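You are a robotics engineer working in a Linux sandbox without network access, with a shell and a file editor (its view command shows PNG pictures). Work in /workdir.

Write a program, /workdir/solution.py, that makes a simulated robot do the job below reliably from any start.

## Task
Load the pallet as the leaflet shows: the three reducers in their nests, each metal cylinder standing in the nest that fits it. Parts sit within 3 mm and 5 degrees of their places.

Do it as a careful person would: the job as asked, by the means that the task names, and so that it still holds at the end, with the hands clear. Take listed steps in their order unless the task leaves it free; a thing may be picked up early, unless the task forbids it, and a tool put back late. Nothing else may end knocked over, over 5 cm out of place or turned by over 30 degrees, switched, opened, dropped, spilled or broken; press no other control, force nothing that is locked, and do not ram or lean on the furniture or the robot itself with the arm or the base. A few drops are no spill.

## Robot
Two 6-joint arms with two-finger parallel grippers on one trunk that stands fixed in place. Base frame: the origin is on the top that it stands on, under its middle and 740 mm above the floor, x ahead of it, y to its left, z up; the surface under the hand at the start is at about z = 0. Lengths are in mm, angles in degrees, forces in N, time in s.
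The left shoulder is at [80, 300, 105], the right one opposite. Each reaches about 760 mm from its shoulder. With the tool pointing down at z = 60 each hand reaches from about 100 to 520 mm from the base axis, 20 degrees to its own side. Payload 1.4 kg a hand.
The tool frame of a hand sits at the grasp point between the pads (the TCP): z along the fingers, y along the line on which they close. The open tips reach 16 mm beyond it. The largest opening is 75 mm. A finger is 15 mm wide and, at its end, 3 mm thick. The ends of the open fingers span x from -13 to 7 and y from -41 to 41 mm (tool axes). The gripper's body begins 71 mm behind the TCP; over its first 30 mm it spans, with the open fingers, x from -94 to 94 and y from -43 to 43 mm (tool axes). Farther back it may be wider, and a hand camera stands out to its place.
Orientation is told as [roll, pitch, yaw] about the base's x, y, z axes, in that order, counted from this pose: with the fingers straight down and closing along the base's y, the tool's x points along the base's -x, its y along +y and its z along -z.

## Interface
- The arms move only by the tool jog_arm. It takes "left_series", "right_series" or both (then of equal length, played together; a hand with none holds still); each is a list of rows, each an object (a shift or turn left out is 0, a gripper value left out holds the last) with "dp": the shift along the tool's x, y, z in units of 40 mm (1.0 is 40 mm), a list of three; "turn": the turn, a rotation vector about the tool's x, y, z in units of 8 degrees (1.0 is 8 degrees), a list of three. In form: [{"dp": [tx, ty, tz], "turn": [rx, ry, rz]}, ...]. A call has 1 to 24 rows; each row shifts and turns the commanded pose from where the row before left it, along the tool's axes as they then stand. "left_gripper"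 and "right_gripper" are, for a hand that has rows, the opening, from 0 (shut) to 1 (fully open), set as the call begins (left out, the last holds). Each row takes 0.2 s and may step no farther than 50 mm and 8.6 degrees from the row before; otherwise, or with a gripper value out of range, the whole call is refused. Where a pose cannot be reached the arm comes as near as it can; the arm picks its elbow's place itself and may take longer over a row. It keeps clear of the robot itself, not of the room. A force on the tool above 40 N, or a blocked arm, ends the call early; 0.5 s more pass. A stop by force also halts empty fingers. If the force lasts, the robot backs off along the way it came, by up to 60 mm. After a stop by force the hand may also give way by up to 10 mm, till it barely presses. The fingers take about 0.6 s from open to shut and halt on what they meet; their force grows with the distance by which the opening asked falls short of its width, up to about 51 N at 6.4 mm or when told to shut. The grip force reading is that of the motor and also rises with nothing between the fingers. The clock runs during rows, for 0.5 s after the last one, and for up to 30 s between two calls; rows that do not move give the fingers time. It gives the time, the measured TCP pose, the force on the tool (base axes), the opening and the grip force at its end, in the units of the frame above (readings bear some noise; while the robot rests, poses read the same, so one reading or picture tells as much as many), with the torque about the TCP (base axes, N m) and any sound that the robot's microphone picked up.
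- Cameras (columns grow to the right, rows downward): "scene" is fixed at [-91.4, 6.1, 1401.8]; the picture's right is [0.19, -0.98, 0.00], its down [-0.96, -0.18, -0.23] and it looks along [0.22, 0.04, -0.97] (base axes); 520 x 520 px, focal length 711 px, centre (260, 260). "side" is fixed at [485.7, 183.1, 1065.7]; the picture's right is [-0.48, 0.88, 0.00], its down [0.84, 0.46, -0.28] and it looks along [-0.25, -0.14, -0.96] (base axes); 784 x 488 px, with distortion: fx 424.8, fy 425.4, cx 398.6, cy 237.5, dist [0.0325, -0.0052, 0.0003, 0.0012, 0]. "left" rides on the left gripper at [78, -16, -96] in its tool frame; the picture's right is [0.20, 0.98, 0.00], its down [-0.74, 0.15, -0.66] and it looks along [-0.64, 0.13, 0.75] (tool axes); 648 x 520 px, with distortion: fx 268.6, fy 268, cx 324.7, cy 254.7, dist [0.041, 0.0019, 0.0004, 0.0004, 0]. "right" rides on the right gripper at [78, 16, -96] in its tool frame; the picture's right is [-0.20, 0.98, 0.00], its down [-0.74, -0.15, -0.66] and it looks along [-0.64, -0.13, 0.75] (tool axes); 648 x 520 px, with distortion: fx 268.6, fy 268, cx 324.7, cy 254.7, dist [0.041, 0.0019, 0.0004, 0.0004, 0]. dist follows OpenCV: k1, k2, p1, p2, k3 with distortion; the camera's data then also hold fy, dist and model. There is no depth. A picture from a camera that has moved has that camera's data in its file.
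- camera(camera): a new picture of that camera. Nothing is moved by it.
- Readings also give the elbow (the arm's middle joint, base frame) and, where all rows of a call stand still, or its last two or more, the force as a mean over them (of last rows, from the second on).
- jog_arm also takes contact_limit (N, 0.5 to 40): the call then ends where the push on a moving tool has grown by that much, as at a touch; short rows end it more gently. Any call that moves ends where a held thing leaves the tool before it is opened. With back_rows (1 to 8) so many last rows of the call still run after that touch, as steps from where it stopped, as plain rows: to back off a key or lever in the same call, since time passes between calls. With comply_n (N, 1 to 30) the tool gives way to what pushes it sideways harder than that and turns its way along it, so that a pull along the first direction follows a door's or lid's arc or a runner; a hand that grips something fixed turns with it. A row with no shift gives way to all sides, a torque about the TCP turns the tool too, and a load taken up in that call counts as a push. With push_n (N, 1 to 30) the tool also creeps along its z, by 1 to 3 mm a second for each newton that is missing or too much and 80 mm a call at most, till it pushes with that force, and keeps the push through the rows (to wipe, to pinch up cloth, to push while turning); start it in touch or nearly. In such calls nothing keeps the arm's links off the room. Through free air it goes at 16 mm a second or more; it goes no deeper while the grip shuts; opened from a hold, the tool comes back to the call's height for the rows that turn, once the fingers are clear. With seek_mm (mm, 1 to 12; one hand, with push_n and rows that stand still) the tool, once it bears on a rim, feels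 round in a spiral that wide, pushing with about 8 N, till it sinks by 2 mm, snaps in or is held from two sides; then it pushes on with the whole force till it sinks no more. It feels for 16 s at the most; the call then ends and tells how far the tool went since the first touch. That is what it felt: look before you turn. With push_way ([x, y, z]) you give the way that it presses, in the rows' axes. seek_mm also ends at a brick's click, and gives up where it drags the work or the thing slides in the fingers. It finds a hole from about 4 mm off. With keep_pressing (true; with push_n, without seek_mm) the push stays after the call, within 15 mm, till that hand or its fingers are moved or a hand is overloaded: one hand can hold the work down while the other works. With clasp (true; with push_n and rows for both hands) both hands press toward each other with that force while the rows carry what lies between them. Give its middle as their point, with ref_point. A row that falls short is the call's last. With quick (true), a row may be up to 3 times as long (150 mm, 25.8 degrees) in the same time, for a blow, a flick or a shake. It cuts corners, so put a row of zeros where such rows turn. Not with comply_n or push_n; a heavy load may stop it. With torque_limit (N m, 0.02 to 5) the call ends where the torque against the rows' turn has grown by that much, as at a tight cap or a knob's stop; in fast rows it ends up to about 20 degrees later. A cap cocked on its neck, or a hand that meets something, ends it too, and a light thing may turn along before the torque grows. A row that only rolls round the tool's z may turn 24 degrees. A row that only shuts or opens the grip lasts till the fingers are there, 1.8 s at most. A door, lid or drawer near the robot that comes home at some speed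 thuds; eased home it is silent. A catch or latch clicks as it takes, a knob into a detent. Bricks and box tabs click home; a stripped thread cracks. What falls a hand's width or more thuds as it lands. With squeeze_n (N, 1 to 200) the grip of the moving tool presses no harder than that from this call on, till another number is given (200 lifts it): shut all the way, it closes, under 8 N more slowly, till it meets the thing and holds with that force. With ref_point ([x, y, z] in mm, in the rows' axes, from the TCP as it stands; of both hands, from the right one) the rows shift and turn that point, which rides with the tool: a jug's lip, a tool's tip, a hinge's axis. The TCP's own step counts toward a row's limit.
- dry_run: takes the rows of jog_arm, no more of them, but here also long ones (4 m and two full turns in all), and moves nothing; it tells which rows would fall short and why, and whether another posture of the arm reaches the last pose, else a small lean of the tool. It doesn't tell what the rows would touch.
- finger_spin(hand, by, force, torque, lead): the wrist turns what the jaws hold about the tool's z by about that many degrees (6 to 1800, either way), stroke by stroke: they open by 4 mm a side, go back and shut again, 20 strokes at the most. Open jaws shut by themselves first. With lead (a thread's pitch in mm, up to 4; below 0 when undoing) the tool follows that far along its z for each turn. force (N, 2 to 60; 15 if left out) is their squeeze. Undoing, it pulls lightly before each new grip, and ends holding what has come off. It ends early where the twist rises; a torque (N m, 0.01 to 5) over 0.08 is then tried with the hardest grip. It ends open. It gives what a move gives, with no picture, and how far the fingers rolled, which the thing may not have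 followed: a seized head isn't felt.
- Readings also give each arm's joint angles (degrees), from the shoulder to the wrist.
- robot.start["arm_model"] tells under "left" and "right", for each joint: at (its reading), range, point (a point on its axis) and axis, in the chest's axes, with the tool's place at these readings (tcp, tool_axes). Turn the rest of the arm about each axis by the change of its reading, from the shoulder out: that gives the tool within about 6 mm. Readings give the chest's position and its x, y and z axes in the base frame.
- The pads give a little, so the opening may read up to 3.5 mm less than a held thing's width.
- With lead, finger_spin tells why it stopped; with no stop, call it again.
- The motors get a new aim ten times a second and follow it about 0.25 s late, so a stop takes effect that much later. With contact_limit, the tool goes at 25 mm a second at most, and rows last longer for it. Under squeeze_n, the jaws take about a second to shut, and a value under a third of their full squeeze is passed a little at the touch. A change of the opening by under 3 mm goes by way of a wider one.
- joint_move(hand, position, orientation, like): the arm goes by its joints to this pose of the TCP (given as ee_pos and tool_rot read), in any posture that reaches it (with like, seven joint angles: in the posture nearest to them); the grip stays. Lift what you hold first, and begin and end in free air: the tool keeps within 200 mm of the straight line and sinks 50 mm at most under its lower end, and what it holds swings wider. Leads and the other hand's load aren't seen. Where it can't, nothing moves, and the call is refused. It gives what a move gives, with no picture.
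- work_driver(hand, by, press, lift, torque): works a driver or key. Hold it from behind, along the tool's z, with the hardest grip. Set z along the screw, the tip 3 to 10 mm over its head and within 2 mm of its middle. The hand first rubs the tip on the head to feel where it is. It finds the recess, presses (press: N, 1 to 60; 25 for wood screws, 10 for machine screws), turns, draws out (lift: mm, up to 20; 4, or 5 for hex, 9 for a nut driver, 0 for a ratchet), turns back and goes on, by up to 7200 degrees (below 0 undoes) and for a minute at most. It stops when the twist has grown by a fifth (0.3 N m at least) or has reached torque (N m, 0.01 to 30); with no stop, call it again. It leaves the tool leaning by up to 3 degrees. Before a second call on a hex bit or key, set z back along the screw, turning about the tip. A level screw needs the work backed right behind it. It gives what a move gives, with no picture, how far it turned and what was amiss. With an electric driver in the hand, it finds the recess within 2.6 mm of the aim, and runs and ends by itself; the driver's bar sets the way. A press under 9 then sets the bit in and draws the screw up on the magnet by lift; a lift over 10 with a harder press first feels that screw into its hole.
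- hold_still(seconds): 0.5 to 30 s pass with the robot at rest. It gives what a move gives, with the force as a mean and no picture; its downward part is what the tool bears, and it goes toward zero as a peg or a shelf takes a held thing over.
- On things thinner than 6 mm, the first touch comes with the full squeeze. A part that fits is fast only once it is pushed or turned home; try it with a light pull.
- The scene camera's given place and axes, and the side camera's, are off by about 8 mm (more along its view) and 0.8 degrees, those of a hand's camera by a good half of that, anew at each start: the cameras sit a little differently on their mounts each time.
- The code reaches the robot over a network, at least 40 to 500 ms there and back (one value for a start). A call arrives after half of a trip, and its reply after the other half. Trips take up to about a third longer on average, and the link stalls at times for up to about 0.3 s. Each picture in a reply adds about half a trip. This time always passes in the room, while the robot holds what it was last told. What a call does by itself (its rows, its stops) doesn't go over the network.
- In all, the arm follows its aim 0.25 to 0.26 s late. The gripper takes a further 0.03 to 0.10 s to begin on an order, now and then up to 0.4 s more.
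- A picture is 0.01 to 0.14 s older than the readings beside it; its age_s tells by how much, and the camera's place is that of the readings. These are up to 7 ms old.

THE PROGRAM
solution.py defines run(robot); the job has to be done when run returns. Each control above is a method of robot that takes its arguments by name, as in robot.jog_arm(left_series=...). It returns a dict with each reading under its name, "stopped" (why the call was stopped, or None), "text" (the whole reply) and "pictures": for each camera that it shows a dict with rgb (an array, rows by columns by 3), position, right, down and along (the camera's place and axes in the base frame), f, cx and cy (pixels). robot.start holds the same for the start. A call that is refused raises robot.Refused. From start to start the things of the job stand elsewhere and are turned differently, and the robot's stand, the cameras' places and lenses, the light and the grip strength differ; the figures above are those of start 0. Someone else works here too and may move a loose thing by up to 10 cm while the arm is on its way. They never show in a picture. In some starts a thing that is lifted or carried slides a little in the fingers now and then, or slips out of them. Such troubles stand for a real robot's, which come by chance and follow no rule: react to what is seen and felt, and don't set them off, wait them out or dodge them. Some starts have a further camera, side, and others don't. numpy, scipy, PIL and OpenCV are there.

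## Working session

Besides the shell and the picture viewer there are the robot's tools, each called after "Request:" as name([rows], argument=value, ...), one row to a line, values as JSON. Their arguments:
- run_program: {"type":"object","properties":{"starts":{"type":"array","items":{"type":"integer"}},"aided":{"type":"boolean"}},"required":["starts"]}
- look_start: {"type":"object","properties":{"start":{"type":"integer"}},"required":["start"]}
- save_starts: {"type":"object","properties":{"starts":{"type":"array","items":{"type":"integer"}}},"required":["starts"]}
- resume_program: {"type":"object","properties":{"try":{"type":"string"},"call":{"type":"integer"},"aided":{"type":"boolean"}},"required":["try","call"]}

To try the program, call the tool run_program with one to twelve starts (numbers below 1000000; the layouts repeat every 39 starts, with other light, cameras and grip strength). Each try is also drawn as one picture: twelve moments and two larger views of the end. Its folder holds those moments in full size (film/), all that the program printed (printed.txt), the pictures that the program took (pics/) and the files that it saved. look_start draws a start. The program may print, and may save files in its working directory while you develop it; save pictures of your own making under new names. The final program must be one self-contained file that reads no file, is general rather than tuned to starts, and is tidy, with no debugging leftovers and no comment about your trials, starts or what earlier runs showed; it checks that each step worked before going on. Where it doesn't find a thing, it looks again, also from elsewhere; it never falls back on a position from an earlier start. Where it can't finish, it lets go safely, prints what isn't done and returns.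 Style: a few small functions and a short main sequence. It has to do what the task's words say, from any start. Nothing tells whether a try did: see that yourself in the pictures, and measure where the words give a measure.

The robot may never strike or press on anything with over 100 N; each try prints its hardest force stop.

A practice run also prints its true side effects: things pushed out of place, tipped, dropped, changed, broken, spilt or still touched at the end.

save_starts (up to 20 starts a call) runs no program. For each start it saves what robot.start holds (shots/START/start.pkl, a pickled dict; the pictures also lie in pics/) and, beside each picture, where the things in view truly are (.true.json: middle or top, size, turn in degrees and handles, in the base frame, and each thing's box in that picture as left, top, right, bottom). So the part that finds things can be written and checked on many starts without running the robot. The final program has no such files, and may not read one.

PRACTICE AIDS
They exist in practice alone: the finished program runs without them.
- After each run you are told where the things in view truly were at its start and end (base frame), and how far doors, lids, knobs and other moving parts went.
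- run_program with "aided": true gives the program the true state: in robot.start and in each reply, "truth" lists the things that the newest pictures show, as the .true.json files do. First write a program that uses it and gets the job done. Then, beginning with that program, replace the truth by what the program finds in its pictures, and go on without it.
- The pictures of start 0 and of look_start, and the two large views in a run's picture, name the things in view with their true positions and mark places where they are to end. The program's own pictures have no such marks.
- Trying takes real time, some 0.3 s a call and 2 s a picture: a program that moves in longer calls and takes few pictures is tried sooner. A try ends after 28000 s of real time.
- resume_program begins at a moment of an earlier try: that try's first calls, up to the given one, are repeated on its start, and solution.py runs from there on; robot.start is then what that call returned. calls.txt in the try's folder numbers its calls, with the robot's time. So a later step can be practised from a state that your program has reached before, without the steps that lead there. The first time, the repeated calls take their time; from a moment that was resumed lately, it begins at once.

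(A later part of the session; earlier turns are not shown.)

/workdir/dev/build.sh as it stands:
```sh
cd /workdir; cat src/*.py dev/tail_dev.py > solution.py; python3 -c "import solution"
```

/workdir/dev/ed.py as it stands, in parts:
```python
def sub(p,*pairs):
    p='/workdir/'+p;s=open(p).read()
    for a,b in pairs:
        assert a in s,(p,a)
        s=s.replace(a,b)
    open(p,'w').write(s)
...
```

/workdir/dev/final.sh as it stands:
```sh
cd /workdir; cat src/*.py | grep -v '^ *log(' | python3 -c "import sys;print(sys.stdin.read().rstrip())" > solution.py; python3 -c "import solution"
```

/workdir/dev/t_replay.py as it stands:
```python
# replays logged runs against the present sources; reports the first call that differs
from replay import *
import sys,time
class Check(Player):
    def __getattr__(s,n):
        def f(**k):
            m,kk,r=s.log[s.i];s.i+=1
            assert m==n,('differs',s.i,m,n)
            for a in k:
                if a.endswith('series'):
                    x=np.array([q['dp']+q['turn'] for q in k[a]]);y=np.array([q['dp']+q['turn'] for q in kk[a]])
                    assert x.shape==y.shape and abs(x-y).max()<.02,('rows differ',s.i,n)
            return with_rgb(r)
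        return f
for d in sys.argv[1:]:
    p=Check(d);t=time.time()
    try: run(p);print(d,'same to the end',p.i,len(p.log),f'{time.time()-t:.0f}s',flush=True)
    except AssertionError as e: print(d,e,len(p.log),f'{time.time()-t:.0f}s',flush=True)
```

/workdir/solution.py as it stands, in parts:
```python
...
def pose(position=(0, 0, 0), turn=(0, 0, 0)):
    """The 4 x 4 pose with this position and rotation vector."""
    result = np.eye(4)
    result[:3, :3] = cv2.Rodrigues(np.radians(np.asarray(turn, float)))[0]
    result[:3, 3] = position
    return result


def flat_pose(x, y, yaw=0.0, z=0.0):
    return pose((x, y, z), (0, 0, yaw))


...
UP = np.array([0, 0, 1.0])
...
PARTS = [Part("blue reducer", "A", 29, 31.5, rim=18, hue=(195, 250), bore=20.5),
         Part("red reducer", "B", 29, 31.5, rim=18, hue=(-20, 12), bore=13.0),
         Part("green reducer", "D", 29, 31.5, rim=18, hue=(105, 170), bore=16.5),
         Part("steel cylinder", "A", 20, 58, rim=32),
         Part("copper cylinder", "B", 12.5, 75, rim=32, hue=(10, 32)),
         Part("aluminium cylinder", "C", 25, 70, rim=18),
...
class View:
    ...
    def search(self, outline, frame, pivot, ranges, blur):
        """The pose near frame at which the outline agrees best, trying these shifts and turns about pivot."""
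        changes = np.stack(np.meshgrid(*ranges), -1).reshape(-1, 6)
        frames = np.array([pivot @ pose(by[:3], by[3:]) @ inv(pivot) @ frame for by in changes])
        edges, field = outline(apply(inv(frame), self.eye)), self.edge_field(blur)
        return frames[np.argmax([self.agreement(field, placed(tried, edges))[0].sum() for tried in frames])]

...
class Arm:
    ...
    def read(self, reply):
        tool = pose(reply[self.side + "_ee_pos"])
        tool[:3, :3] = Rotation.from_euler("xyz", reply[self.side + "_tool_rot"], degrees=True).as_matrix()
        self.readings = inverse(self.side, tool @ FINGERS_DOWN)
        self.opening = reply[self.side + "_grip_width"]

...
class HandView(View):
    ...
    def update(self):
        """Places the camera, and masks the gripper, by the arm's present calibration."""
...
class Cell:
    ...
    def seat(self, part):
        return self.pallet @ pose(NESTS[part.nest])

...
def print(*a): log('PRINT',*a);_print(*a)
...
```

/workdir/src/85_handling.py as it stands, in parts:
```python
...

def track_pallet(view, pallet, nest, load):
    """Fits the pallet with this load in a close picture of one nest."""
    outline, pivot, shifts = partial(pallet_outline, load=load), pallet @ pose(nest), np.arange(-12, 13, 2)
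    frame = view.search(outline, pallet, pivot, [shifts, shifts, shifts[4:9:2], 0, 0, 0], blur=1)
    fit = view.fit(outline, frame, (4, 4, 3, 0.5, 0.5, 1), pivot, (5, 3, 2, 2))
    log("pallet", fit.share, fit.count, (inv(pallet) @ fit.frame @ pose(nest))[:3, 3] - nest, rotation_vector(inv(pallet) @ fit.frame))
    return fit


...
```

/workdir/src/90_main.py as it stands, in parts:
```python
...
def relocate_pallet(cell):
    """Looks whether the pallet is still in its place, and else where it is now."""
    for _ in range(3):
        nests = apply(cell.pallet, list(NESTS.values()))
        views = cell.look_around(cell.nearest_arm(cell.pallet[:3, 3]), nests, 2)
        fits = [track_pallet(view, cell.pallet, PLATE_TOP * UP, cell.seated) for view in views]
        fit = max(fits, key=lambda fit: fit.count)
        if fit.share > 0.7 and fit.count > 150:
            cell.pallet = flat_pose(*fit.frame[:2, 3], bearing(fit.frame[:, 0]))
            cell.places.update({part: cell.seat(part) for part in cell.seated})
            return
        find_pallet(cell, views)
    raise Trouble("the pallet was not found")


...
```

```bash
cd /workdir/dev; sed -i "s/if a.endswith('series'):/if a.endswith('series'):\n                    assert a in kk,('arm differs',s.i)/" t_replay.py; OMP_NUM_THREADS=1 timeout 500 python3 t_replay.py 024_start67 024_start86 > /tmp/r2.txt 2>&1; cat /tmp/r1.txt /tmp/r2.txt
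```

```text
Looking again: the green reducer slipped out of the fingers.
Looking again: the steel cylinder slipped out of the fingers.
Looking again: the brass cylinder slipped out of the fingers.
Looking again: the brass cylinder slipped out of the fingers.
The pallet is loaded.
024_start81 same to the end 1398 1398 401s
Looking again: the blue reducer is no longer where it was seen.
Looking again: the brass cylinder slipped out of the fingers.
The pallet is loaded.
024_start67 same to the end 725 725 165s
Looking again: the steel cylinder slipped out of the fingers.
Looking again: the brass cylinder slipped out of the fingers.
The pallet is loaded.
024_start86 same to the end 457 457 114s
```

```bash
cd /workdir; sh dev/build.sh; cat >> solution.py <<'E'


_load=load
def load(cell, part, troubled=False):
    if not troubled and part in (PARTS[1], PARTS[4]):
        cell.pallet = cell.pallet @ (flat_pose(35, 55, 8) if part is PARTS[1] else flat_pose(-45, -40, -6))
        cell.places.update({p: cell.seat(p) for p in cell.seated})
        print('belief shifted')
    _load(cell, part, troubled)
E
python3 -c "import solution"
```

```text
(no output)
```

Request:
run_program(starts=[82,84])

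```text
start 82: the program ran to its end; ended at 729 s after 536 calls; force stops 0; side effects: none; picture: runs/025_start82/film.png
truly, at the start (base frame, mm): loading pallet middle [319.0, 55.0, 16.0], turned 40.0 degrees; blue reducer middle [541.0, 323.0, 16.0], turned -80.0 degrees; red reducer middle [341.0, 295.0, 16.0], turned 24.0 degrees; green reducer middle [450.0, 292.0, 16.0], turned -19.0 degrees; steel cylinder middle [503.0, -296.0, 29.0], turned 111.0 degrees; copper cylinder middle [240.0, -301.0, 38.0], turned 175.0 degrees; aluminium cylinder middle [209.0, -201.0, 35.0], turned 83.0 degrees; brass cylinder middle [388.0, -200.0, 33.0], turned 104.0 degrees; leaflet middle [650.0, 46.0, 133.0], turned -96.0 degrees
truly, at the end (base frame, mm): loading pallet middle [319.0, 55.0, 16.0], turned 40.0 degrees; blue reducer middle [226.0, -14.0, 30.0], turned -180.0 degrees; red reducer middle [289.0, 39.0, 30.0], turned -6.0 degrees; green reducer middle [414.0, 145.0, 30.0], turned -22.0 degrees; steel cylinder middle [226.0, -14.0, 43.0], turned 170.0 degrees; copper cylinder middle [289.0, 39.0, 52.0], turned -105.0 degrees; aluminium cylinder middle [351.0, 92.0, 49.0], turned 63.0 degrees; brass cylinder middle [413.0, 145.0, 47.0], turned 106.0 degrees
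belief shifted
Looking again: the pallet is no longer where it was seen.
Looking again: the pallet was not found.
belief shifted
Looking again: the pallet is no longer where it was seen.
The pallet is loaded.

start 84: the program ran to its end; ended at 993 s after 809 calls; force stops 0; side effects: none; picture: runs/025_start84/film.png
truly, at the start (base frame, mm): loading pallet middle [291.0, 145.0, 16.0], turned -95.0 degrees; blue reducer middle [464.0, 190.0, 16.0], turned -163.0 degrees; red reducer middle [451.0, 304.0, 16.0], turned 111.0 degrees; green reducer middle [181.0, 483.0, 16.0], turned 18.0 degrees; steel cylinder middle [471.0, 8.0, 29.0], turned 97.0 degrees; copper cylinder middle [160.0, -224.0, 38.0], turned 148.0 degrees; aluminium cylinder middle [437.0, -193.0, 35.0], turned 5.0 degrees; brass cylinder middle [434.0, -84.0, 33.0], turned -89.0 degrees; leaflet middle [643.0, 190.0, 133.0], turned -89.0 degrees
truly, at the end (base frame, mm): loading pallet middle [291.0, 145.0, 16.0], turned -95.0 degrees; blue reducer middle [309.0, 259.0, 30.0], turned 153.0 degrees; red reducer middle [302.0, 177.0, 30.0], turned 48.0 degrees; green reducer middle [288.0, 14.0, 30.0], turned -105.0 degrees; steel cylinder middle [309.0, 259.0, 43.0], turned 114.0 degrees; copper cylinder middle [302.0, 177.0, 52.0], turned -126.0 degrees; aluminium cylinder middle [294.0, 96.0, 49.0], turned 54.0 degrees; brass cylinder middle [288.0, 15.0, 47.0], turned -43.0 degrees
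belief shifted
Looking again: the pallet is no longer where it was seen.
Looking again: the pallet was not found.
Looking again: the pallet was not found.
belief shifted
Looking again: the pallet is no longer where it was seen.
Looking again: the pallet was not found.
The pallet is loaded.
```

```bash
cd /workdir; for s in 82 84; do awk '/pallet is no longer/{f=1} /PLAN/{f=0} f' runs/025_start$s/trace.txt | cut -c1-110; echo; done
```

```text
[125] PRINT Looking again: the pallet is no longer where it was seen.
[129] held 0.92 0.92 [ 0.3 -0.0 -0.3] [ 0.0 -0.2 -0.0]
[133] held 0.94 0.94 [-0.1  0.0  0.1] [-0.0  0.1  0.0]
[136]    lower 0.81 [ 0.8 -1.1  1.5]
[137]    lower -14 [ 1.7 -0.5  0.1]
[149] pallet 0.13 49 [-1.6 11.8 -2.8] [0.1 0.4 1.1]
[149] pallet 0.16 75 [ 3.7  8.9 -0.5] [-0.2  0.4  0.3]
[157] pallet 0.20 92 [ 13.8 -12.7   4.2] [-0.1  0.3 -0.0]
[157] pallet 0.19 90 [ 11.7 -12.2   4.6] [-0.2  0.1  0.2]
[165] pallet 0.23 110 [ 13.4 -14.2   2.0] [ 0.1 -0.1 -0.8]
[165] pallet 0.24 118 [ 11.5 -12.9   4.7] [ 0.0  0.2 -0.8]
[167] PRINT Looking again: the pallet was not found.
[175] pallet 0.98 446 [ 8.5 -3.6 -0.4] [ 0.1 -0.3 -2.0]
[175] pallet 0.94 426 [ 6.0 -2.7 -0.5] [-0.3  0.1 -2.0]
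[189] locate red reducer 0.79 [ 161.3 -109.3   -1.3] [ 0.0 -0.0  1.0]
[315] PRINT Looking again: the pallet is no longer where it was seen.
[320] held 0.83 0.83 [-0.1 -0.2  0.1] [-0.1  0.2 -0.0]
[322] held 0.80 0.67 [ 0.2  0.0 -0.3] [ 0.1  0.1 -0.0]
[324]    lower -1.12 [ 0.5  0.9 -0.9]
[325]    lower -14 [ 2.5  1.3 -2.2]
[338] pallet 0.19 81 [-8.1 -8.8 -3.2] [-0.1 -0.0  0.0]
[338] pallet 0.19 80 [ 4.1 -7.2  0.9] [ 0.0 -0.1  0.9]
[349] pallet 0.91 405 [10.3 -3.5  0.0] [ 0.0 -0.1 -1.7]
[349] pallet 0.93 409 [ 7.8 -3.5 -0.4] [ 0.2 -0.1 -2.1]
[363] locate copper cylinder 0.97 [ 380.9 -288.7   -1.5] [0.0 0.0 1.0]

[120] PRINT Looking again: the pallet is no longer where it was seen.
[124] held 0.92 0.97 [-0.1  0.0  0.0] [ 0.0  0.3 -0.0]
[128] held 0.93 0.93 [ 0.2  0.1 -0.2] [-0.0 -0.2  0.0]
[131]    lower 2.13 [ 2.7 -0.8  2.2]
[132]    lower -14 [ 2.9  0.1 -0.9]
[144] pallet 0.14 66 [-0.4 11.5  5.6] [-0.0 -0.1 -0.0]
[144] pallet 0.18 72 [7.3 8.1 2.1] [0.1 0.0 0.1]
[157] pallet 0.26 96 [-13.2  -3.5  -7.7] [-0.1  0.0 -0.5]
[157] pallet 0.26 100 [-13.3 -12.2   3.3] [0.2 0.0 0.2]
[170] pallet 0.24 114 [-10.9  -9.0   6.1] [-0.1  0.1  0.7]
[170] pallet 0.19 86 [-13.3  -9.7   3.6] [ 0.0 -0.3 -0.2]
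[172] PRINT Looking again: the pallet was not found.
[180] pallet 0.21 93 [-12.2 -12.8   4.1] [ 0.0 -0.0  0.5]
[180] pallet 0.18 72 [-12.9  -4.9  -6.5] [-0.0  0.0  0.2]
[204] pallet 0.19 93 [-11.8  -7.1  -3.3] [-0.6 -0.4 -0.4]
[204] pallet 0.24 105 [-12.3 -13.7   3.1] [-0.2  0.1 -0.0]
[228] pallet 0.27 114 [-13.8 -13.3   2.9] [-0.0  0.1 -0.0]
[228] pallet 0.31 157 [-14.6 -11.6  -1.4] [0.6 0.2 0.2]
[236] PRINT Looking again: the pallet was not found.
[245] pallet 0.21 85 [-12.4  -1.2  -5.3] [-0.1  0.1 -0.5]
[245] pallet 0.28 117 [-15.4 -10.5   4.7] [ 0.4 -0.1  0.9]
[269] pallet 0.24 97 [-12.0  -9.8  -3.2] [ 0.2  0.2 -0.3]
[269] pallet 0.23 99 [-13.1  -8.4  -3.5] [-0.3 -0.4 -0.1]
[277] pallet 0.94 417 [18.5  0.4 -0.4] [-0.3  0.1 -0.1]
[277] pallet 0.39 186 [11.7 -0.7 -2.4] [ 0.0  0.4 -0.3]
[290] locate red reducer 0.81 [364.7 432.5  -1.5] [0.0 0.0 1.0]
[523] PRINT Looking again: the pallet is no longer where it was seen.
[527] held 0.91 0.91 [ 0.2  0.1 -0.2] [ 0.1  0.1 -0.0]
[530] held 0.90 0.86 [-0.1 -0.1  0.2] [-0.0 -0.2 -0.0]
[532]    lower 3.84 [ 0.1 -0.2  4.7]
[533]    lower -12.30 [-0.3 -0.4 -0.2]
[534]    lower -14 [-0.3 -0.0 -0.5]
[549] pallet 0.17 78 [-5.8 -4.4 -3.8] [0.2 0.0 1.9]
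[549] pallet 0.18 81 [ 8.7 -9.4  0.4] [0.0 0.1 0.7]
[562] pallet 0.19 81 [-10.5  -3.6  -5.8] [-0.2 -0.1  0.8]
[562] pallet 0.21 80 [-10.5   8.2  -5.8] [ 0.2  0.3 -0.3]
[584] pallet 0.27 101 [-11.8 -13.3   3.5] [-0.2  0.2 -0.2]
[584] pallet 0.31 135 [-12.9 -13.6   4.9] [-0.4  0.8  0.4]
[592] PRINT Looking again: the pallet was not found.
[600] pallet 0.39 172 [14.9  9.0 -1.3] [ 0.1 -0.5  0.5]
[600] pallet 0.25 113 [12.6  7.5 -5.5] [-0.1  0.2  0.8]
[622] pallet 0.27 119 [-12.5  -4.3  -0.9] [ 0.3 -0.4 -0.4]
[622] pallet 0.96 394 [-21.8 -12.0   0.8] [-0.3 -0.4 -0.1]
[634] locate copper cylinder 0.85 [403.3 250.2  -4.1] [ 0.0 -0.0  1.0]
```

```bash
cd /workdir/dev && python3 - <<'E'
from ed import *
sub('src/85_handling.py',
('''def track_pallet(view, pallet, nest, load):
    """Fits the pallet with this load in a close picture of one nest."""
    outline, pivot, shifts = partial(pallet_outline, load=load), pallet @ pose(nest), np.arange(-12, 13, 2)
    frame = view.search(outline, pallet, pivot, [shifts, shifts, shifts[4:9:2], 0, 0, 0], blur=1)
''','''def track_pallet(view, pallet, nest, load, span=12):
    """Fits the pallet with this load in a close picture of one nest; it may be off by span."""
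    outline, pivot, shifts = partial(pallet_outline, load=load), pallet @ pose(nest), np.arange(-span, span + 1, 2)
    frame = view.search(outline, pallet, pivot, [shifts, shifts, (-4, 0, 4), 0, 0, 0], blur=1)
'''))
sub('src/90_main.py',
('''    for _ in range(3):
        nests =''','''    for span in (12, 40, 40):
        nests ='''),
('PLATE_TOP * UP, cell.seated) for view','PLATE_TOP * UP, cell.seated, span) for view'))
E
cd /workdir; sh dev/build.sh; cat >> solution.py <<'E'


_load=load
def load(cell, part, troubled=False):
    if not troubled and part in (PARTS[1], PARTS[4]):
        cell.pallet = cell.pallet @ (flat_pose(35, 55, 8) if part is PARTS[1] else flat_pose(-45, -40, -6))
        cell.places.update({p: cell.seat(p) for p in cell.seated})
        print('belief shifted')
    _load(cell, part, troubled)
E
python3 -c "import solution"
```

```text
(no output)
```

Request:
run_program(starts=[84,80])

```text
start 84: the program ran to its end; ended at 852 s after 717 calls; force stops 0; side effects: none; picture: runs/026_start84/film.png
truly, at the start (base frame, mm): loading pallet middle [291.0, 145.0, 16.0], turned -95.0 degrees; blue reducer middle [464.0, 190.0, 16.0], turned -163.0 degrees; red reducer middle [451.0, 304.0, 16.0], turned 111.0 degrees; green reducer middle [181.0, 483.0, 16.0], turned 18.0 degrees; steel cylinder middle [471.0, 8.0, 29.0], turned 97.0 degrees; copper cylinder middle [160.0, -224.0, 38.0], turned 148.0 degrees; aluminium cylinder middle [437.0, -193.0, 35.0], turned 5.0 degrees; brass cylinder middle [434.0, -84.0, 33.0], turned -89.0 degrees; leaflet middle [643.0, 190.0, 133.0], turned -89.0 degrees
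truly, at the end (base frame, mm): loading pallet middle [291.0, 145.0, 16.0], turned -95.0 degrees; blue reducer middle [309.0, 260.0, 30.0], turned 152.0 degrees; red reducer middle [302.0, 177.0, 30.0], turned 68.0 degrees; green reducer middle [287.0, 14.0, 30.0], turned -105.0 degrees; steel cylinder middle [309.0, 260.0, 43.0], turned 114.0 degrees; copper cylinder middle [303.0, 177.0, 52.0], turned -136.0 degrees; aluminium cylinder middle [295.0, 96.0, 49.0], turned 52.0 degrees; brass cylinder middle [287.0, 14.0, 47.0], turned -43.0 degrees
belief shifted
Looking again: the pallet is no longer where it was seen.
Looking again: the pallet was not found.
belief shifted
Looking again: the pallet is no longer where it was seen.
The pallet is loaded.

start 80: the program ran to its end; ended at 810 s after 602 calls; force stops 0; side effects: none; picture: runs/026_start80/film.png
truly, at the start (base frame, mm): loading pallet middle [367.0, 200.0, 16.0], turned -72.0 degrees; blue reducer middle [289.0, 462.0, 16.0], turned -100.0 degrees; red reducer middle [183.0, 550.0, 16.0], turned -59.0 degrees; green reducer middle [500.0, 494.0, 16.0], turned -53.0 degrees; steel cylinder middle [98.0, -101.0, 29.0], turned 130.0 degrees; copper cylinder middle [326.0, -113.0, 38.0], turned 144.0 degrees; aluminium cylinder middle [123.0, 154.0, 35.0], turned 73.0 degrees; brass cylinder middle [186.0, -177.0, 33.0], turned -57.0 degrees; leaflet middle [621.0, 162.0, 133.0], turned -91.0 degrees
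truly, at the end (base frame, mm): loading pallet middle [367.0, 200.0, 16.0], turned -72.0 degrees; blue reducer middle [338.0, 312.0, 30.0], turned -163.0 degrees; red reducer middle [364.0, 235.0, 30.0], turned -152.0 degrees; green reducer middle [415.0, 78.0, 30.0], turned -107.0 degrees; steel cylinder middle [338.0, 312.0, 43.0], turned -133.0 degrees; copper cylinder middle [364.0, 235.0, 52.0], turned -178.0 degrees; aluminium cylinder middle [389.0, 157.0, 49.0], turned 150.0 degrees; brass cylinder middle [415.0, 78.0, 47.0], turned -100.0 degrees
belief shifted
Looking again: the pallet is no longer where it was seen.
belief shifted
Looking again: the pallet is no longer where it was seen.
The pallet is loaded.
```

```bash
cd /workdir; awk '/pallet is no longer/{f=1} /PLAN/{f=0} f' runs/026_start84/trace.txt | grep "pallet" | cut -c1-110 | head -24; sh dev/final.sh; wc -l solution.py; grep -n "log(\|pickle\|open(\|belief\|truth" solution.py; awk 'length>120{print FNR": "length}' solution.py; python3 - <<'E'
import ast,re,collections
src=open('/workdir/solution.py').read();t=ast.parse(src)
loads=collections.Counter(n.id for n in ast.walk(t) if isinstance(n,ast.Name) and isinstance(n.ctx,ast.Load))
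attrs=collections.Counter(n.attr for n in ast.walk(t) if isinstance(n,ast.Attribute) and isinstance(n.ctx,ast.Load))
for n in ast.walk(t):
    if isinstance(n,(ast.FunctionDef,ast.ClassDef)) and not loads[n.name] and not attrs[n.name]: print('unused def',n.name)
    if isinstance(n,(ast.Import,ast.ImportFrom)):
        for a in n.names:
            if not loads[a.asname or a.name]: print('unused import',a.name)
    if isinstance(n,ast.Attribute) and isinstance(n.ctx,ast.Store) and not attrs[n.attr]: print('unused attr',n.attr)
    if isinstance(n,ast.FunctionDef):
        L={x.id for x in ast.walk(n) if isinstance(x,ast.Name) and isinstance(x.ctx,ast.Load)}
        S={x.id for x in ast.walk(n) if isinstance(x,ast.Name) and isinstance(x.ctx,ast.Store)}|{a.arg for a in n.args.args}
        u=S-L-{'_','self'}
        if u: print('unused local',n.name,u)
for n in t.body:
    if isinstance(n,ast.Assign):
        for x in ast.walk(n.targets[0]):
            if isinstance(x,ast.Name) and not loads[x.id]: print('unused global',x.id)
import builtins
D={x.id for x in ast.walk(t) if isinstance(x,ast.Name) and isinstance(x.ctx,ast.Store)}|{x.arg for x in ast.walk(t) if isinstance(x,ast.arg)}|{x.name for x in ast.walk(t) if isinstance(x,(ast.FunctionDef,ast.ClassDef,ast.ExceptHandler))}|{a.asname or a.name for x in ast.walk(t) if isinstance(x,(ast.Import,ast.ImportFrom)) for a in x.names}|set(dir(builtins))
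print('undefined',set(loads)-D)
E
```

```text
[128] PRINT Looking again: the pallet is no longer where it was seen.
[150] pallet 0.15 70 [13.3 11.1  0.9] [-0.3  0.2  0.2]
[150] pallet 0.18 74 [ 8.2 12.8 -2.1] [ 0.1  0.2 -0.2]
[163] pallet 0.38 125 [-18.7  -7.0  -3.3] [ 0.2 -0.3  0.5]
[163] pallet 0.37 141 [-20.0  -7.6   2.0] [ 0.1 -0.1  0.2]
[176] pallet 0.38 139 [-19.8  -8.4   1.3] [ 0.1 -0.3  0.1]
[176] pallet 0.39 174 [-19.5 -16.1   1.8] [-0.2  0.0  1.3]
[183] PRINT Looking again: the pallet was not found.
[191] pallet 0.24 97 [-13.9  -5.1  -1.8] [-0.0  0.0  0.1]
[191] pallet 0.21 87 [-13.7  -7.7   3.0] [-0.1  0.3  0.1]
[205] pallet 0.37 168 [-20.4  -8.6   2.3] [-0.1  0.2  0.8]
[205] pallet 0.39 176 [-18.3  -9.5   1.0] [-0.0 -0.1  1.0]
[229] pallet 0.98 386 [-28.2 -13.2   0.9] [-0.1 -0.2  2.7]
[229] pallet 0.99 478 [-27.6 -14.5   0.5] [ 0.1 -0.4  2.7]
[476] PRINT Looking again: the pallet is no longer where it was seen.
[501] pallet 0.16 73 [  2.5 -12.7  -3.0] [ 0.1 -0.4  0.5]
[501] pallet 0.15 64 [  6.2 -10.3   3.3] [ 0.1 -0.2  0.5]
[525] pallet 0.86 320 [-23.6 -12.4   0.8] [-0.3 -0.1 -0.3]
[525] pallet 0.95 371 [-23.4 -11.7   1.5] [-0.3 -0.3 -0.0]
1585 solution.py
375:        shade = np.log(self.image + 25)
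527:        shade = np.array([view.sample(np.log(view.image.min(2) + 25), at) for view, at in zip(views, pixels)])
528:        layer = ((shade - np.log(100)) * seen).sum(0) / (seen.sum(0) + 1)
unused def run
undefined set()
```

Request:
run_program(starts=[87,88,89,90,91,92,93,94,95,96,97,98])

```text
start 87: the program ran to its end; ended at 498 s after 597 calls; force stops 0; side effects: none; picture: runs/027_start87/film.png
truly, at the start (base frame, mm): loading pallet middle [289.0, -45.0, 16.0], turned 18.0 degrees; blue reducer middle [163.0, 123.0, 16.0], turned -155.0 degrees; red reducer middle [306.0, 299.0, 16.0], turned 32.0 degrees; green reducer middle [420.0, 222.0, 16.0], turned -129.0 degrees; steel cylinder middle [293.0, -231.0, 29.0], turned -28.0 degrees; copper cylinder middle [515.0, -361.0, 38.0], turned -79.0 degrees; aluminium cylinder middle [240.0, -465.0, 35.0], turned 42.0 degrees; brass cylinder middle [431.0, -414.0, 33.0], turned 51.0 degrees; leaflet middle [626.0, -92.0, 133.0], turned -85.0 degrees
truly, at the end (base frame, mm): loading pallet middle [289.0, -45.0, 16.0], turned 18.0 degrees; blue reducer middle [177.0, -74.0, 30.0], turned 172.0 degrees; red reducer middle [255.0, -48.0, 30.0], turned 11.0 degrees; green reducer middle [411.0, 2.0, 30.0], turned -140.0 degrees; steel cylinder middle [177.0, -74.0, 43.0], turned 20.0 degrees; copper cylinder middle [255.0, -49.0, 52.0], turned -31.0 degrees; aluminium cylinder middle [333.0, -23.0, 49.0], turned 139.0 degrees; brass cylinder middle [411.0, 2.0, 47.0], turned 119.0 degrees
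The pallet is loaded.

start 88: the program ran to its end; ended at 842 s after 835 calls; force stops 0; side effects: none; picture: runs/027_start88/film.png
truly, at the start (base frame, mm): loading pallet middle [195.0, 57.0, 16.0], turned -86.0 degrees; blue reducer middle [455.0, 225.0, 16.0], turned 155.0 degrees; red reducer middle [278.0, 559.0, 16.0], turned -146.0 degrees; green reducer middle [336.0, 377.0, 16.0], turned -45.0 degrees; steel cylinder middle [482.0, -179.0, 29.0], turned -6.0 degrees; copper cylinder middle [423.0, 7.0, 38.0], turned -24.0 degrees; aluminium cylinder middle [408.0, -185.0, 35.0], turned -9.0 degrees; brass cylinder middle [371.0, 166.0, 33.0], turned 146.0 degrees; leaflet middle [646.0, 219.0, 133.0], turned -94.0 degrees
truly, at the end (base frame, mm): loading pallet middle [195.0, 57.0, 16.0], turned -86.0 degrees; blue reducer middle [195.0, 174.0, 30.0], turned 81.0 degrees; red reducer middle [200.0, 91.0, 30.0], turned 110.0 degrees; green reducer middle [211.0, -72.0, 30.0], turned -131.0 degrees; steel cylinder middle [195.0, 174.0, 43.0], turned 9.0 degrees; copper cylinder middle [200.0, 91.0, 52.0], turned -4.0 degrees; aluminium cylinder middle [206.0, 9.0, 49.0], turned 35.0 degrees; brass cylinder middle [211.0, -72.0, 47.0], turned 111.0 degrees
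Looking again: the green reducer slipped out of the fingers.
Looking again: the copper cylinder slipped out of the fingers.
Looking again: the aluminium cylinder slipped out of the fingers.
The pallet is loaded.

start 89: the program ran to its end; ended at 684 s after 516 calls; force stops 0; side effects: none; picture: runs/027_start89/film.png
truly, at the start (base frame, mm): loading pallet middle [195.0, 76.0, 16.0], turned -94.0 degrees; blue reducer middle [179.0, 392.0, 16.0], turned -76.0 degrees; red reducer middle [340.0, 269.0, 16.0], turned 47.0 degrees; green reducer middle [366.0, 481.0, 16.0], turned 130.0 degrees; steel cylinder middle [310.0, -3.0, 29.0], turned -33.0 degrees; copper cylinder middle [381.0, -37.0, 38.0], turned -65.0 degrees; aluminium cylinder middle [395.0, 35.0, 35.0], turned -176.0 degrees; brass cylinder middle [300.0, -170.0, 33.0], turned 9.0 degrees; leaflet middle [545.0, 74.0, 133.0], turned -91.0 degrees
truly, at the end (base frame, mm): loading pallet middle [195.0, 76.0, 16.0], turned -94.0 degrees; blue reducer middle [211.0, 191.0, 30.0], turned 139.0 degrees; red reducer middle [205.0, 108.0, 30.0], turned 2.0 degrees; green reducer middle [194.0, -54.0, 30.0], turned 27.0 degrees; steel cylinder middle [210.0, 191.0, 43.0], turned -58.0 degrees; copper cylinder middle [205.0, 108.0, 52.0], turned -40.0 degrees; aluminium cylinder middle [199.0, 27.0, 49.0], turned 158.0 degrees; brass cylinder middle [193.0, -54.0, 47.0], turned 51.0 degrees
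Looking again: the brass cylinder slipped out of the fingers.
The pallet is loaded.

start 90: the program ran to its end; ended at 522 s after 406 calls; force stops 0; side effects: none; picture: runs/027_start90/film.png
truly, at the start (base frame, mm): loading pallet middle [291.0, -101.0, 16.0], turned -88.0 degrees; blue reducer middle [185.0, 288.0, 16.0], turned -160.0 degrees; red reducer middle [360.0, 352.0, 16.0], turned -93.0 degrees; green reducer middle [161.0, 112.0, 16.0], turned 95.0 degrees; steel cylinder middle [310.0, -346.0, 29.0], turned -75.0 degrees; copper cylinder middle [470.0, -303.0, 38.0], turned -172.0 degrees; aluminium cylinder middle [441.0, -120.0, 35.0], turned 43.0 degrees; brass cylinder middle [142.0, -555.0, 33.0], turned 178.0 degrees; leaflet middle [620.0, -156.0, 133.0], turned -85.0 degrees
truly, at the end (base frame, mm): loading pallet middle [291.0, -101.0, 16.0], turned -88.0 degrees; blue reducer middle [295.0, 14.0, 30.0], turned 100.0 degrees; red reducer middle [297.0, -68.0, 30.0], turned -160.0 degrees; green reducer middle [303.0, -232.0, 30.0], turned 56.0 degrees; steel cylinder middle [295.0, 13.0, 43.0], turned 7.0 degrees; copper cylinder middle [297.0, -68.0, 52.0], turned -119.0 degrees; aluminium cylinder middle [300.0, -150.0, 49.0], turned 94.0 degrees; brass cylinder middle [304.0, -232.0, 47.0], turned -81.0 degrees
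The pallet is loaded.

start 91: the program ran to its end; ended at 543 s after 405 calls; force stops 0; side effects: none; picture: runs/027_start91/film.png
truly, at the start (base frame, mm): loading pallet middle [195.0, 4.0, 16.0], turned 97.0 degrees; blue reducer middle [383.0, 61.0, 16.0], turned 27.0 degrees; red reducer middle [391.0, 384.0, 16.0], turned -167.0 degrees; green reducer middle [232.0, 524.0, 16.0], turned 150.0 degrees; steel cylinder middle [493.0, 2.0, 29.0], turned -44.0 degrees; copper cylinder middle [399.0, -135.0, 38.0], turned 124.0 degrees; aluminium cylinder middle [397.0, -64.0, 35.0], turned -153.0 degrees; brass cylinder middle [380.0, -327.0, 33.0], turned -84.0 degrees; leaflet middle [652.0, 111.0, 133.0], turned -92.0 degrees
truly, at the end (base frame, mm): loading pallet middle [195.0, 4.0, 16.0], turned 97.0 degrees; blue reducer middle [201.0, -111.0, 30.0], turned 32.0 degrees; red reducer middle [191.0, -31.0, 30.0], turned 99.0 degrees; green reducer middle [171.0, 132.0, 30.0], turned 46.0 degrees; steel cylinder middle [201.0, -111.0, 43.0], turned 23.0 degrees; copper cylinder middle [191.0, -32.0, 52.0], turned 111.0 degrees; aluminium cylinder middle [181.0, 51.0, 49.0], turned -167.0 degrees; brass cylinder middle [172.0, 132.0, 47.0], turned 2.0 degrees
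The pallet is loaded.

start 92: the program ran to its end; ended at 803 s after 563 calls; force stops 0; side effects: none; picture: runs/027_start92/film.png
truly, at the start (base frame, mm): loading pallet middle [245.0, 38.0, 16.0], turned -101.0 degrees; blue reducer middle [494.0, 66.0, 16.0], turned -100.0 degrees; red reducer middle [451.0, 302.0, 16.0], turned -142.0 degrees; green reducer middle [367.0, 538.0, 16.0], turned 102.0 degrees; steel cylinder middle [418.0, -5.0, 29.0], turned -177.0 degrees; copper cylinder middle [453.0, -62.0, 38.0], turned 46.0 degrees; aluminium cylinder middle [452.0, -368.0, 35.0], turned 79.0 degrees; brass cylinder middle [530.0, -222.0, 33.0], turned -100.0 degrees; leaflet middle [666.0, 54.0, 133.0], turned -93.0 degrees
truly, at the end (base frame, mm): loading pallet middle [245.0, 38.0, 16.0], turned -101.0 degrees; blue reducer middle [275.0, 150.0, 30.0], turned -133.0 degrees; red reducer middle [259.0, 70.0, 30.0], turned 155.0 degrees; green reducer middle [227.0, -91.0, 30.0], turned -9.0 degrees; steel cylinder middle [275.0, 150.0, 43.0], turned 171.0 degrees; copper cylinder middle [259.0, 70.0, 52.0], turned 83.0 degrees; aluminium cylinder middle [243.0, -11.0, 49.0], turned -78.0 degrees; brass cylinder middle [227.0, -91.0, 47.0], turned -52.0 degrees
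Looking again: the aluminium cylinder slipped out of the fingers.
Looking again: the aluminium cylinder slipped out of the fingers.
Looking again: the aluminium cylinder slipped out of the fingers.
The pallet is loaded.

start 93: the program ran to its end; ended at 602 s after 594 calls; force stops 0; side effects: none; picture: runs/027_start93/film.png
truly, at the start (base frame, mm): loading pallet middle [271.0, -31.0, 16.0], turned 170.0 degrees; blue reducer middle [482.0, 251.0, 16.0], turned -43.0 degrees; red reducer middle [377.0, 202.0, 16.0], turned -1.0 degrees; green reducer middle [232.0, 196.0, 16.0], turned 167.0 degrees; steel cylinder middle [187.0, -412.0, 29.0], turned 95.0 degrees; copper cylinder middle [481.0, -338.0, 38.0], turned 119.0 degrees; aluminium cylinder middle [276.0, -211.0, 35.0], turned -121.0 degrees; brass cylinder middle [361.0, -416.0, 33.0], turned 84.0 degrees; leaflet middle [638.0, -84.0, 133.0], turned -96.0 degrees
truly, at the end (base frame, mm): loading pallet middle [271.0, -31.0, 16.0], turned 170.0 degrees; blue reducer middle [384.0, -60.0, 30.0], turned -63.0 degrees; red reducer middle [302.0, -46.0, 30.0], turned -38.0 degrees; green reducer middle [142.0, -16.0, 30.0], turned 119.0 degrees; steel cylinder middle [384.0, -60.0, 43.0], turned 178.0 degrees; copper cylinder middle [302.0, -46.0, 52.0], turned 161.0 degrees; aluminium cylinder middle [222.0, -31.0, 49.0], turned -119.0 degrees; brass cylinder middle [142.0, -16.0, 47.0], turned 175.0 degrees
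Looking again: the blue reducer is no longer where it was seen.
The pallet is loaded.

start 94: the program ran to its end; ended at 533 s after 390 calls; force stops 0; side effects: none; picture: runs/027_start94/film.png
truly, at the start (base frame, mm): loading pallet middle [213.0, 44.0, 16.0], turned -110.0 degrees; blue reducer middle [385.0, 410.0, 16.0], turned -43.0 degrees; red reducer middle [328.0, 302.0, 16.0], turned 131.0 degrees; green reducer middle [441.0, 155.0, 16.0], turned 66.0 degrees; steel cylinder middle [527.0, -329.0, 29.0], turned -113.0 degrees; copper cylinder middle [343.0, -271.0, 38.0], turned 180.0 degrees; aluminium cylinder middle [456.0, 32.0, 35.0], turned 17.0 degrees; brass cylinder middle [492.0, -265.0, 33.0], turned -152.0 degrees; leaflet middle [619.0, 91.0, 133.0], turned -93.0 degrees
truly, at the end (base frame, mm): loading pallet middle [213.0, 44.0, 16.0], turned -110.0 degrees; blue reducer middle [261.0, 148.0, 30.0], turned -133.0 degrees; red reducer middle [232.0, 73.0, 30.0], turned 61.0 degrees; green reducer middle [174.0, -81.0, 30.0], turned 17.0 degrees; steel cylinder middle [261.0, 149.0, 43.0], turned 6.0 degrees; copper cylinder middle [232.0, 73.0, 52.0], turned -120.0 degrees; aluminium cylinder middle [204.0, -5.0, 49.0], turned -32.0 degrees; brass cylinder middle [175.0, -81.0, 47.0], turned -92.0 degrees
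The pallet is loaded.

start 95: the program ran to its end; ended at 1288 s after 1286 calls; force stops 0; side effects: none; picture: runs/027_start95/film.png
truly, at the start (base frame, mm): loading pallet middle [324.0, 113.0, 16.0], turned -90.0 degrees; blue reducer middle [263.0, 380.0, 16.0], turned 64.0 degrees; red reducer middle [387.0, 463.0, 16.0], turned 147.0 degrees; green reducer middle [170.0, 282.0, 16.0], turned -173.0 degrees; steel cylinder middle [337.0, -151.0, 29.0], turned -16.0 degrees; copper cylinder middle [187.0, -239.0, 38.0], turned -161.0 degrees; aluminium cylinder middle [443.0, -1.0, 35.0], turned 150.0 degrees; brass cylinder middle [247.0, -357.0, 33.0], turned -109.0 degrees; leaflet middle [640.0, 37.0, 133.0], turned -93.0 degrees
truly, at the end (base frame, mm): loading pallet middle [324.0, 113.0, 16.0], turned -90.0 degrees; blue reducer middle [333.0, 228.0, 30.0], turned -45.0 degrees; red reducer middle [333.0, 146.0, 30.0], turned 67.0 degrees; green reducer middle [334.0, -18.0, 30.0], turned 109.0 degrees; steel cylinder middle [333.0, 229.0, 43.0], turned 86.0 degrees; copper cylinder middle [333.0, 146.0, 52.0], turned -91.0 degrees; aluminium cylinder middle [332.0, 64.0, 49.0], turned 130.0 degrees; brass cylinder middle [334.0, -18.0, 47.0], turned -18.0 degrees
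Looking again: the blue reducer is no longer where it was seen.
Looking again: the steel cylinder slipped out of the fingers.
Looking again: the steel cylinder is no longer where it was seen.
Looking again: the steel cylinder is no longer where it was seen.
Looking again: the steel cylinder slipped out of the fingers.
The pallet is loaded.

start 96: the program ran to its end; ended at 549 s after 701 calls; force stops 0; side effects: none; picture: runs/027_start96/film.png
truly, at the start (base frame, mm): loading pallet middle [255.0, 119.0, 16.0], turned 171.0 degrees; blue reducer middle [513.0, 226.0, 16.0], turned -49.0 degrees; red reducer middle [276.0, 455.0, 16.0], turned -42.0 degrees; green reducer middle [524.0, 466.0, 16.0], turned -82.0 degrees; steel cylinder middle [441.0, -31.0, 29.0], turned 124.0 degrees; copper cylinder middle [169.0, -178.0, 38.0], turned 61.0 degrees; aluminium cylinder middle [159.0, -21.0, 35.0], turned -138.0 degrees; brass cylinder middle [325.0, -88.0, 33.0], turned 128.0 degrees; leaflet middle [676.0, 194.0, 133.0], turned -90.0 degrees; belt pulley middle [345.0, -676.0, 10.0], turned -90.0 degrees
truly, at the end (base frame, mm): loading pallet middle [255.0, 119.0, 16.0], turned 171.0 degrees; blue reducer middle [368.0, 92.0, 30.0], turned -76.0 degrees; red reducer middle [286.0, 106.0, 30.0], turned -121.0 degrees; green reducer middle [124.0, 130.0, 30.0], turned -149.0 degrees; steel cylinder middle [369.0, 92.0, 43.0], turned 137.0 degrees; copper cylinder middle [286.0, 106.0, 52.0], turned 24.0 degrees; aluminium cylinder middle [205.0, 118.0, 49.0], turned -145.0 degrees; brass cylinder middle [124.0, 130.0, 47.0], turned 171.0 degrees
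The pallet is loaded.

start 97: the program ran to its end; ended at 1018 s after 904 calls; force stops 0; side effects: none; picture: runs/027_start97/film.png
truly, at the start (base frame, mm): loading pallet middle [226.0, 189.0, 16.0], turned 74.0 degrees; blue reducer middle [162.0, 547.0, 16.0], turned 150.0 degrees; red reducer middle [362.0, 652.0, 16.0], turned 21.0 degrees; green reducer middle [495.0, 427.0, 16.0], turned -132.0 degrees; steel cylinder middle [218.0, -155.0, 29.0], turned -43.0 degrees; copper cylinder middle [439.0, -117.0, 38.0], turned 1.0 degrees; aluminium cylinder middle [200.0, -65.0, 35.0], turned -119.0 degrees; brass cylinder middle [499.0, -163.0, 33.0], turned 143.0 degrees; leaflet middle [507.0, 155.0, 133.0], turned -90.0 degrees
truly, at the end (base frame, mm): loading pallet middle [226.0, 189.0, 16.0], turned 74.0 degrees; blue reducer middle [187.0, 79.0, 30.0], turned 5.0 degrees; red reducer middle [209.0, 159.0, 30.0], turned -114.0 degrees; green reducer middle [253.0, 317.0, 30.0], turned -31.0 degrees; steel cylinder middle [188.0, 79.0, 43.0], turned -52.0 degrees; copper cylinder middle [210.0, 159.0, 52.0], turned 72.0 degrees; aluminium cylinder middle [231.0, 238.0, 49.0], turned -126.0 degrees; brass cylinder middle [253.0, 317.0, 47.0], turned -84.0 degrees; leaflet middle [507.0, 155.0, 133.0], turned -90.0 degrees
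Looking again: the red reducer is no longer where it was seen.
Looking again: the fingers did not get around the red reducer.
Looking again: the left arm was stopped in row 4 (left hand): the arm was blocked; the commanded pose is now the measured one.
Looking again: the left arm was stopped in row 5 (left hand): the arm was blocked; the commanded pose is now the measured one.
Looking again: the fingers did not get around the red reducer.
The pallet is loaded.

start 98: the program ran to its end; ended at 744 s after 490 calls; force stops 0; side effects: none; picture: runs/027_start98/film.png
truly, at the start (base frame, mm): loading pallet middle [194.0, 46.0, 16.0], turned -86.0 degrees; blue reducer middle [238.0, 448.0, 16.0], turned -170.0 degrees; red reducer middle [360.0, 175.0, 16.0], turned 58.0 degrees; green reducer middle [314.0, 350.0, 16.0], turned 74.0 degrees; steel cylinder middle [351.0, -78.0, 29.0], turned -41.0 degrees; copper cylinder middle [525.0, -334.0, 38.0], turned 163.0 degrees; aluminium cylinder middle [394.0, 75.0, 35.0], turned 29.0 degrees; brass cylinder middle [50.0, -142.0, 33.0], turned -178.0 degrees; leaflet middle [577.0, 123.0, 133.0], turned -92.0 degrees
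truly, at the end (base frame, mm): loading pallet middle [194.0, 46.0, 16.0], turned -86.0 degrees; blue reducer middle [193.0, 161.0, 30.0], turned 73.0 degrees; red reducer middle [200.0, 79.0, 30.0], turned 24.0 degrees; green reducer middle [212.0, -84.0, 30.0], turned -1.0 degrees; steel cylinder middle [193.0, 160.0, 43.0], turned -77.0 degrees; copper cylinder middle [200.0, 79.0, 52.0], turned -121.0 degrees; aluminium cylinder middle [206.0, -2.0, 49.0], turned 4.0 degrees; brass cylinder middle [212.0, -84.0, 47.0], turned -113.0 degrees
The pallet is loaded.
```

```bash
cd /workdir; cp solution.py dev/solution_run027.py; ls runs/027_start97 runs/027_start97/film; grep -n -i "stop\|block\|joint_move" runs/027_start97/calls.txt | head -20; ls runs/027_start97/pics | wc -l; ls runs/027_start97/pics | sed -n 1,6p
```

```text
runs/027_start97:
calls.txt
film
film.png
pics
printed.txt
solution.py

runs/027_start97/film:
00_0s.png
01_37s.png
02_67s.png
03_127s.png
04_183s.png
05_258s.png
06_326s.png
07_448s.png
08_616s.png
09_763s.png
10_895s.png
11_1018s.png
201:201 290.1 s joint_move
207:207 297.5 s joint_move
209:209 300.4 s joint_move
288
000_left.json
000_left.png
000_right.json
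000_right.png
000_scene.json
000_scene.png
```

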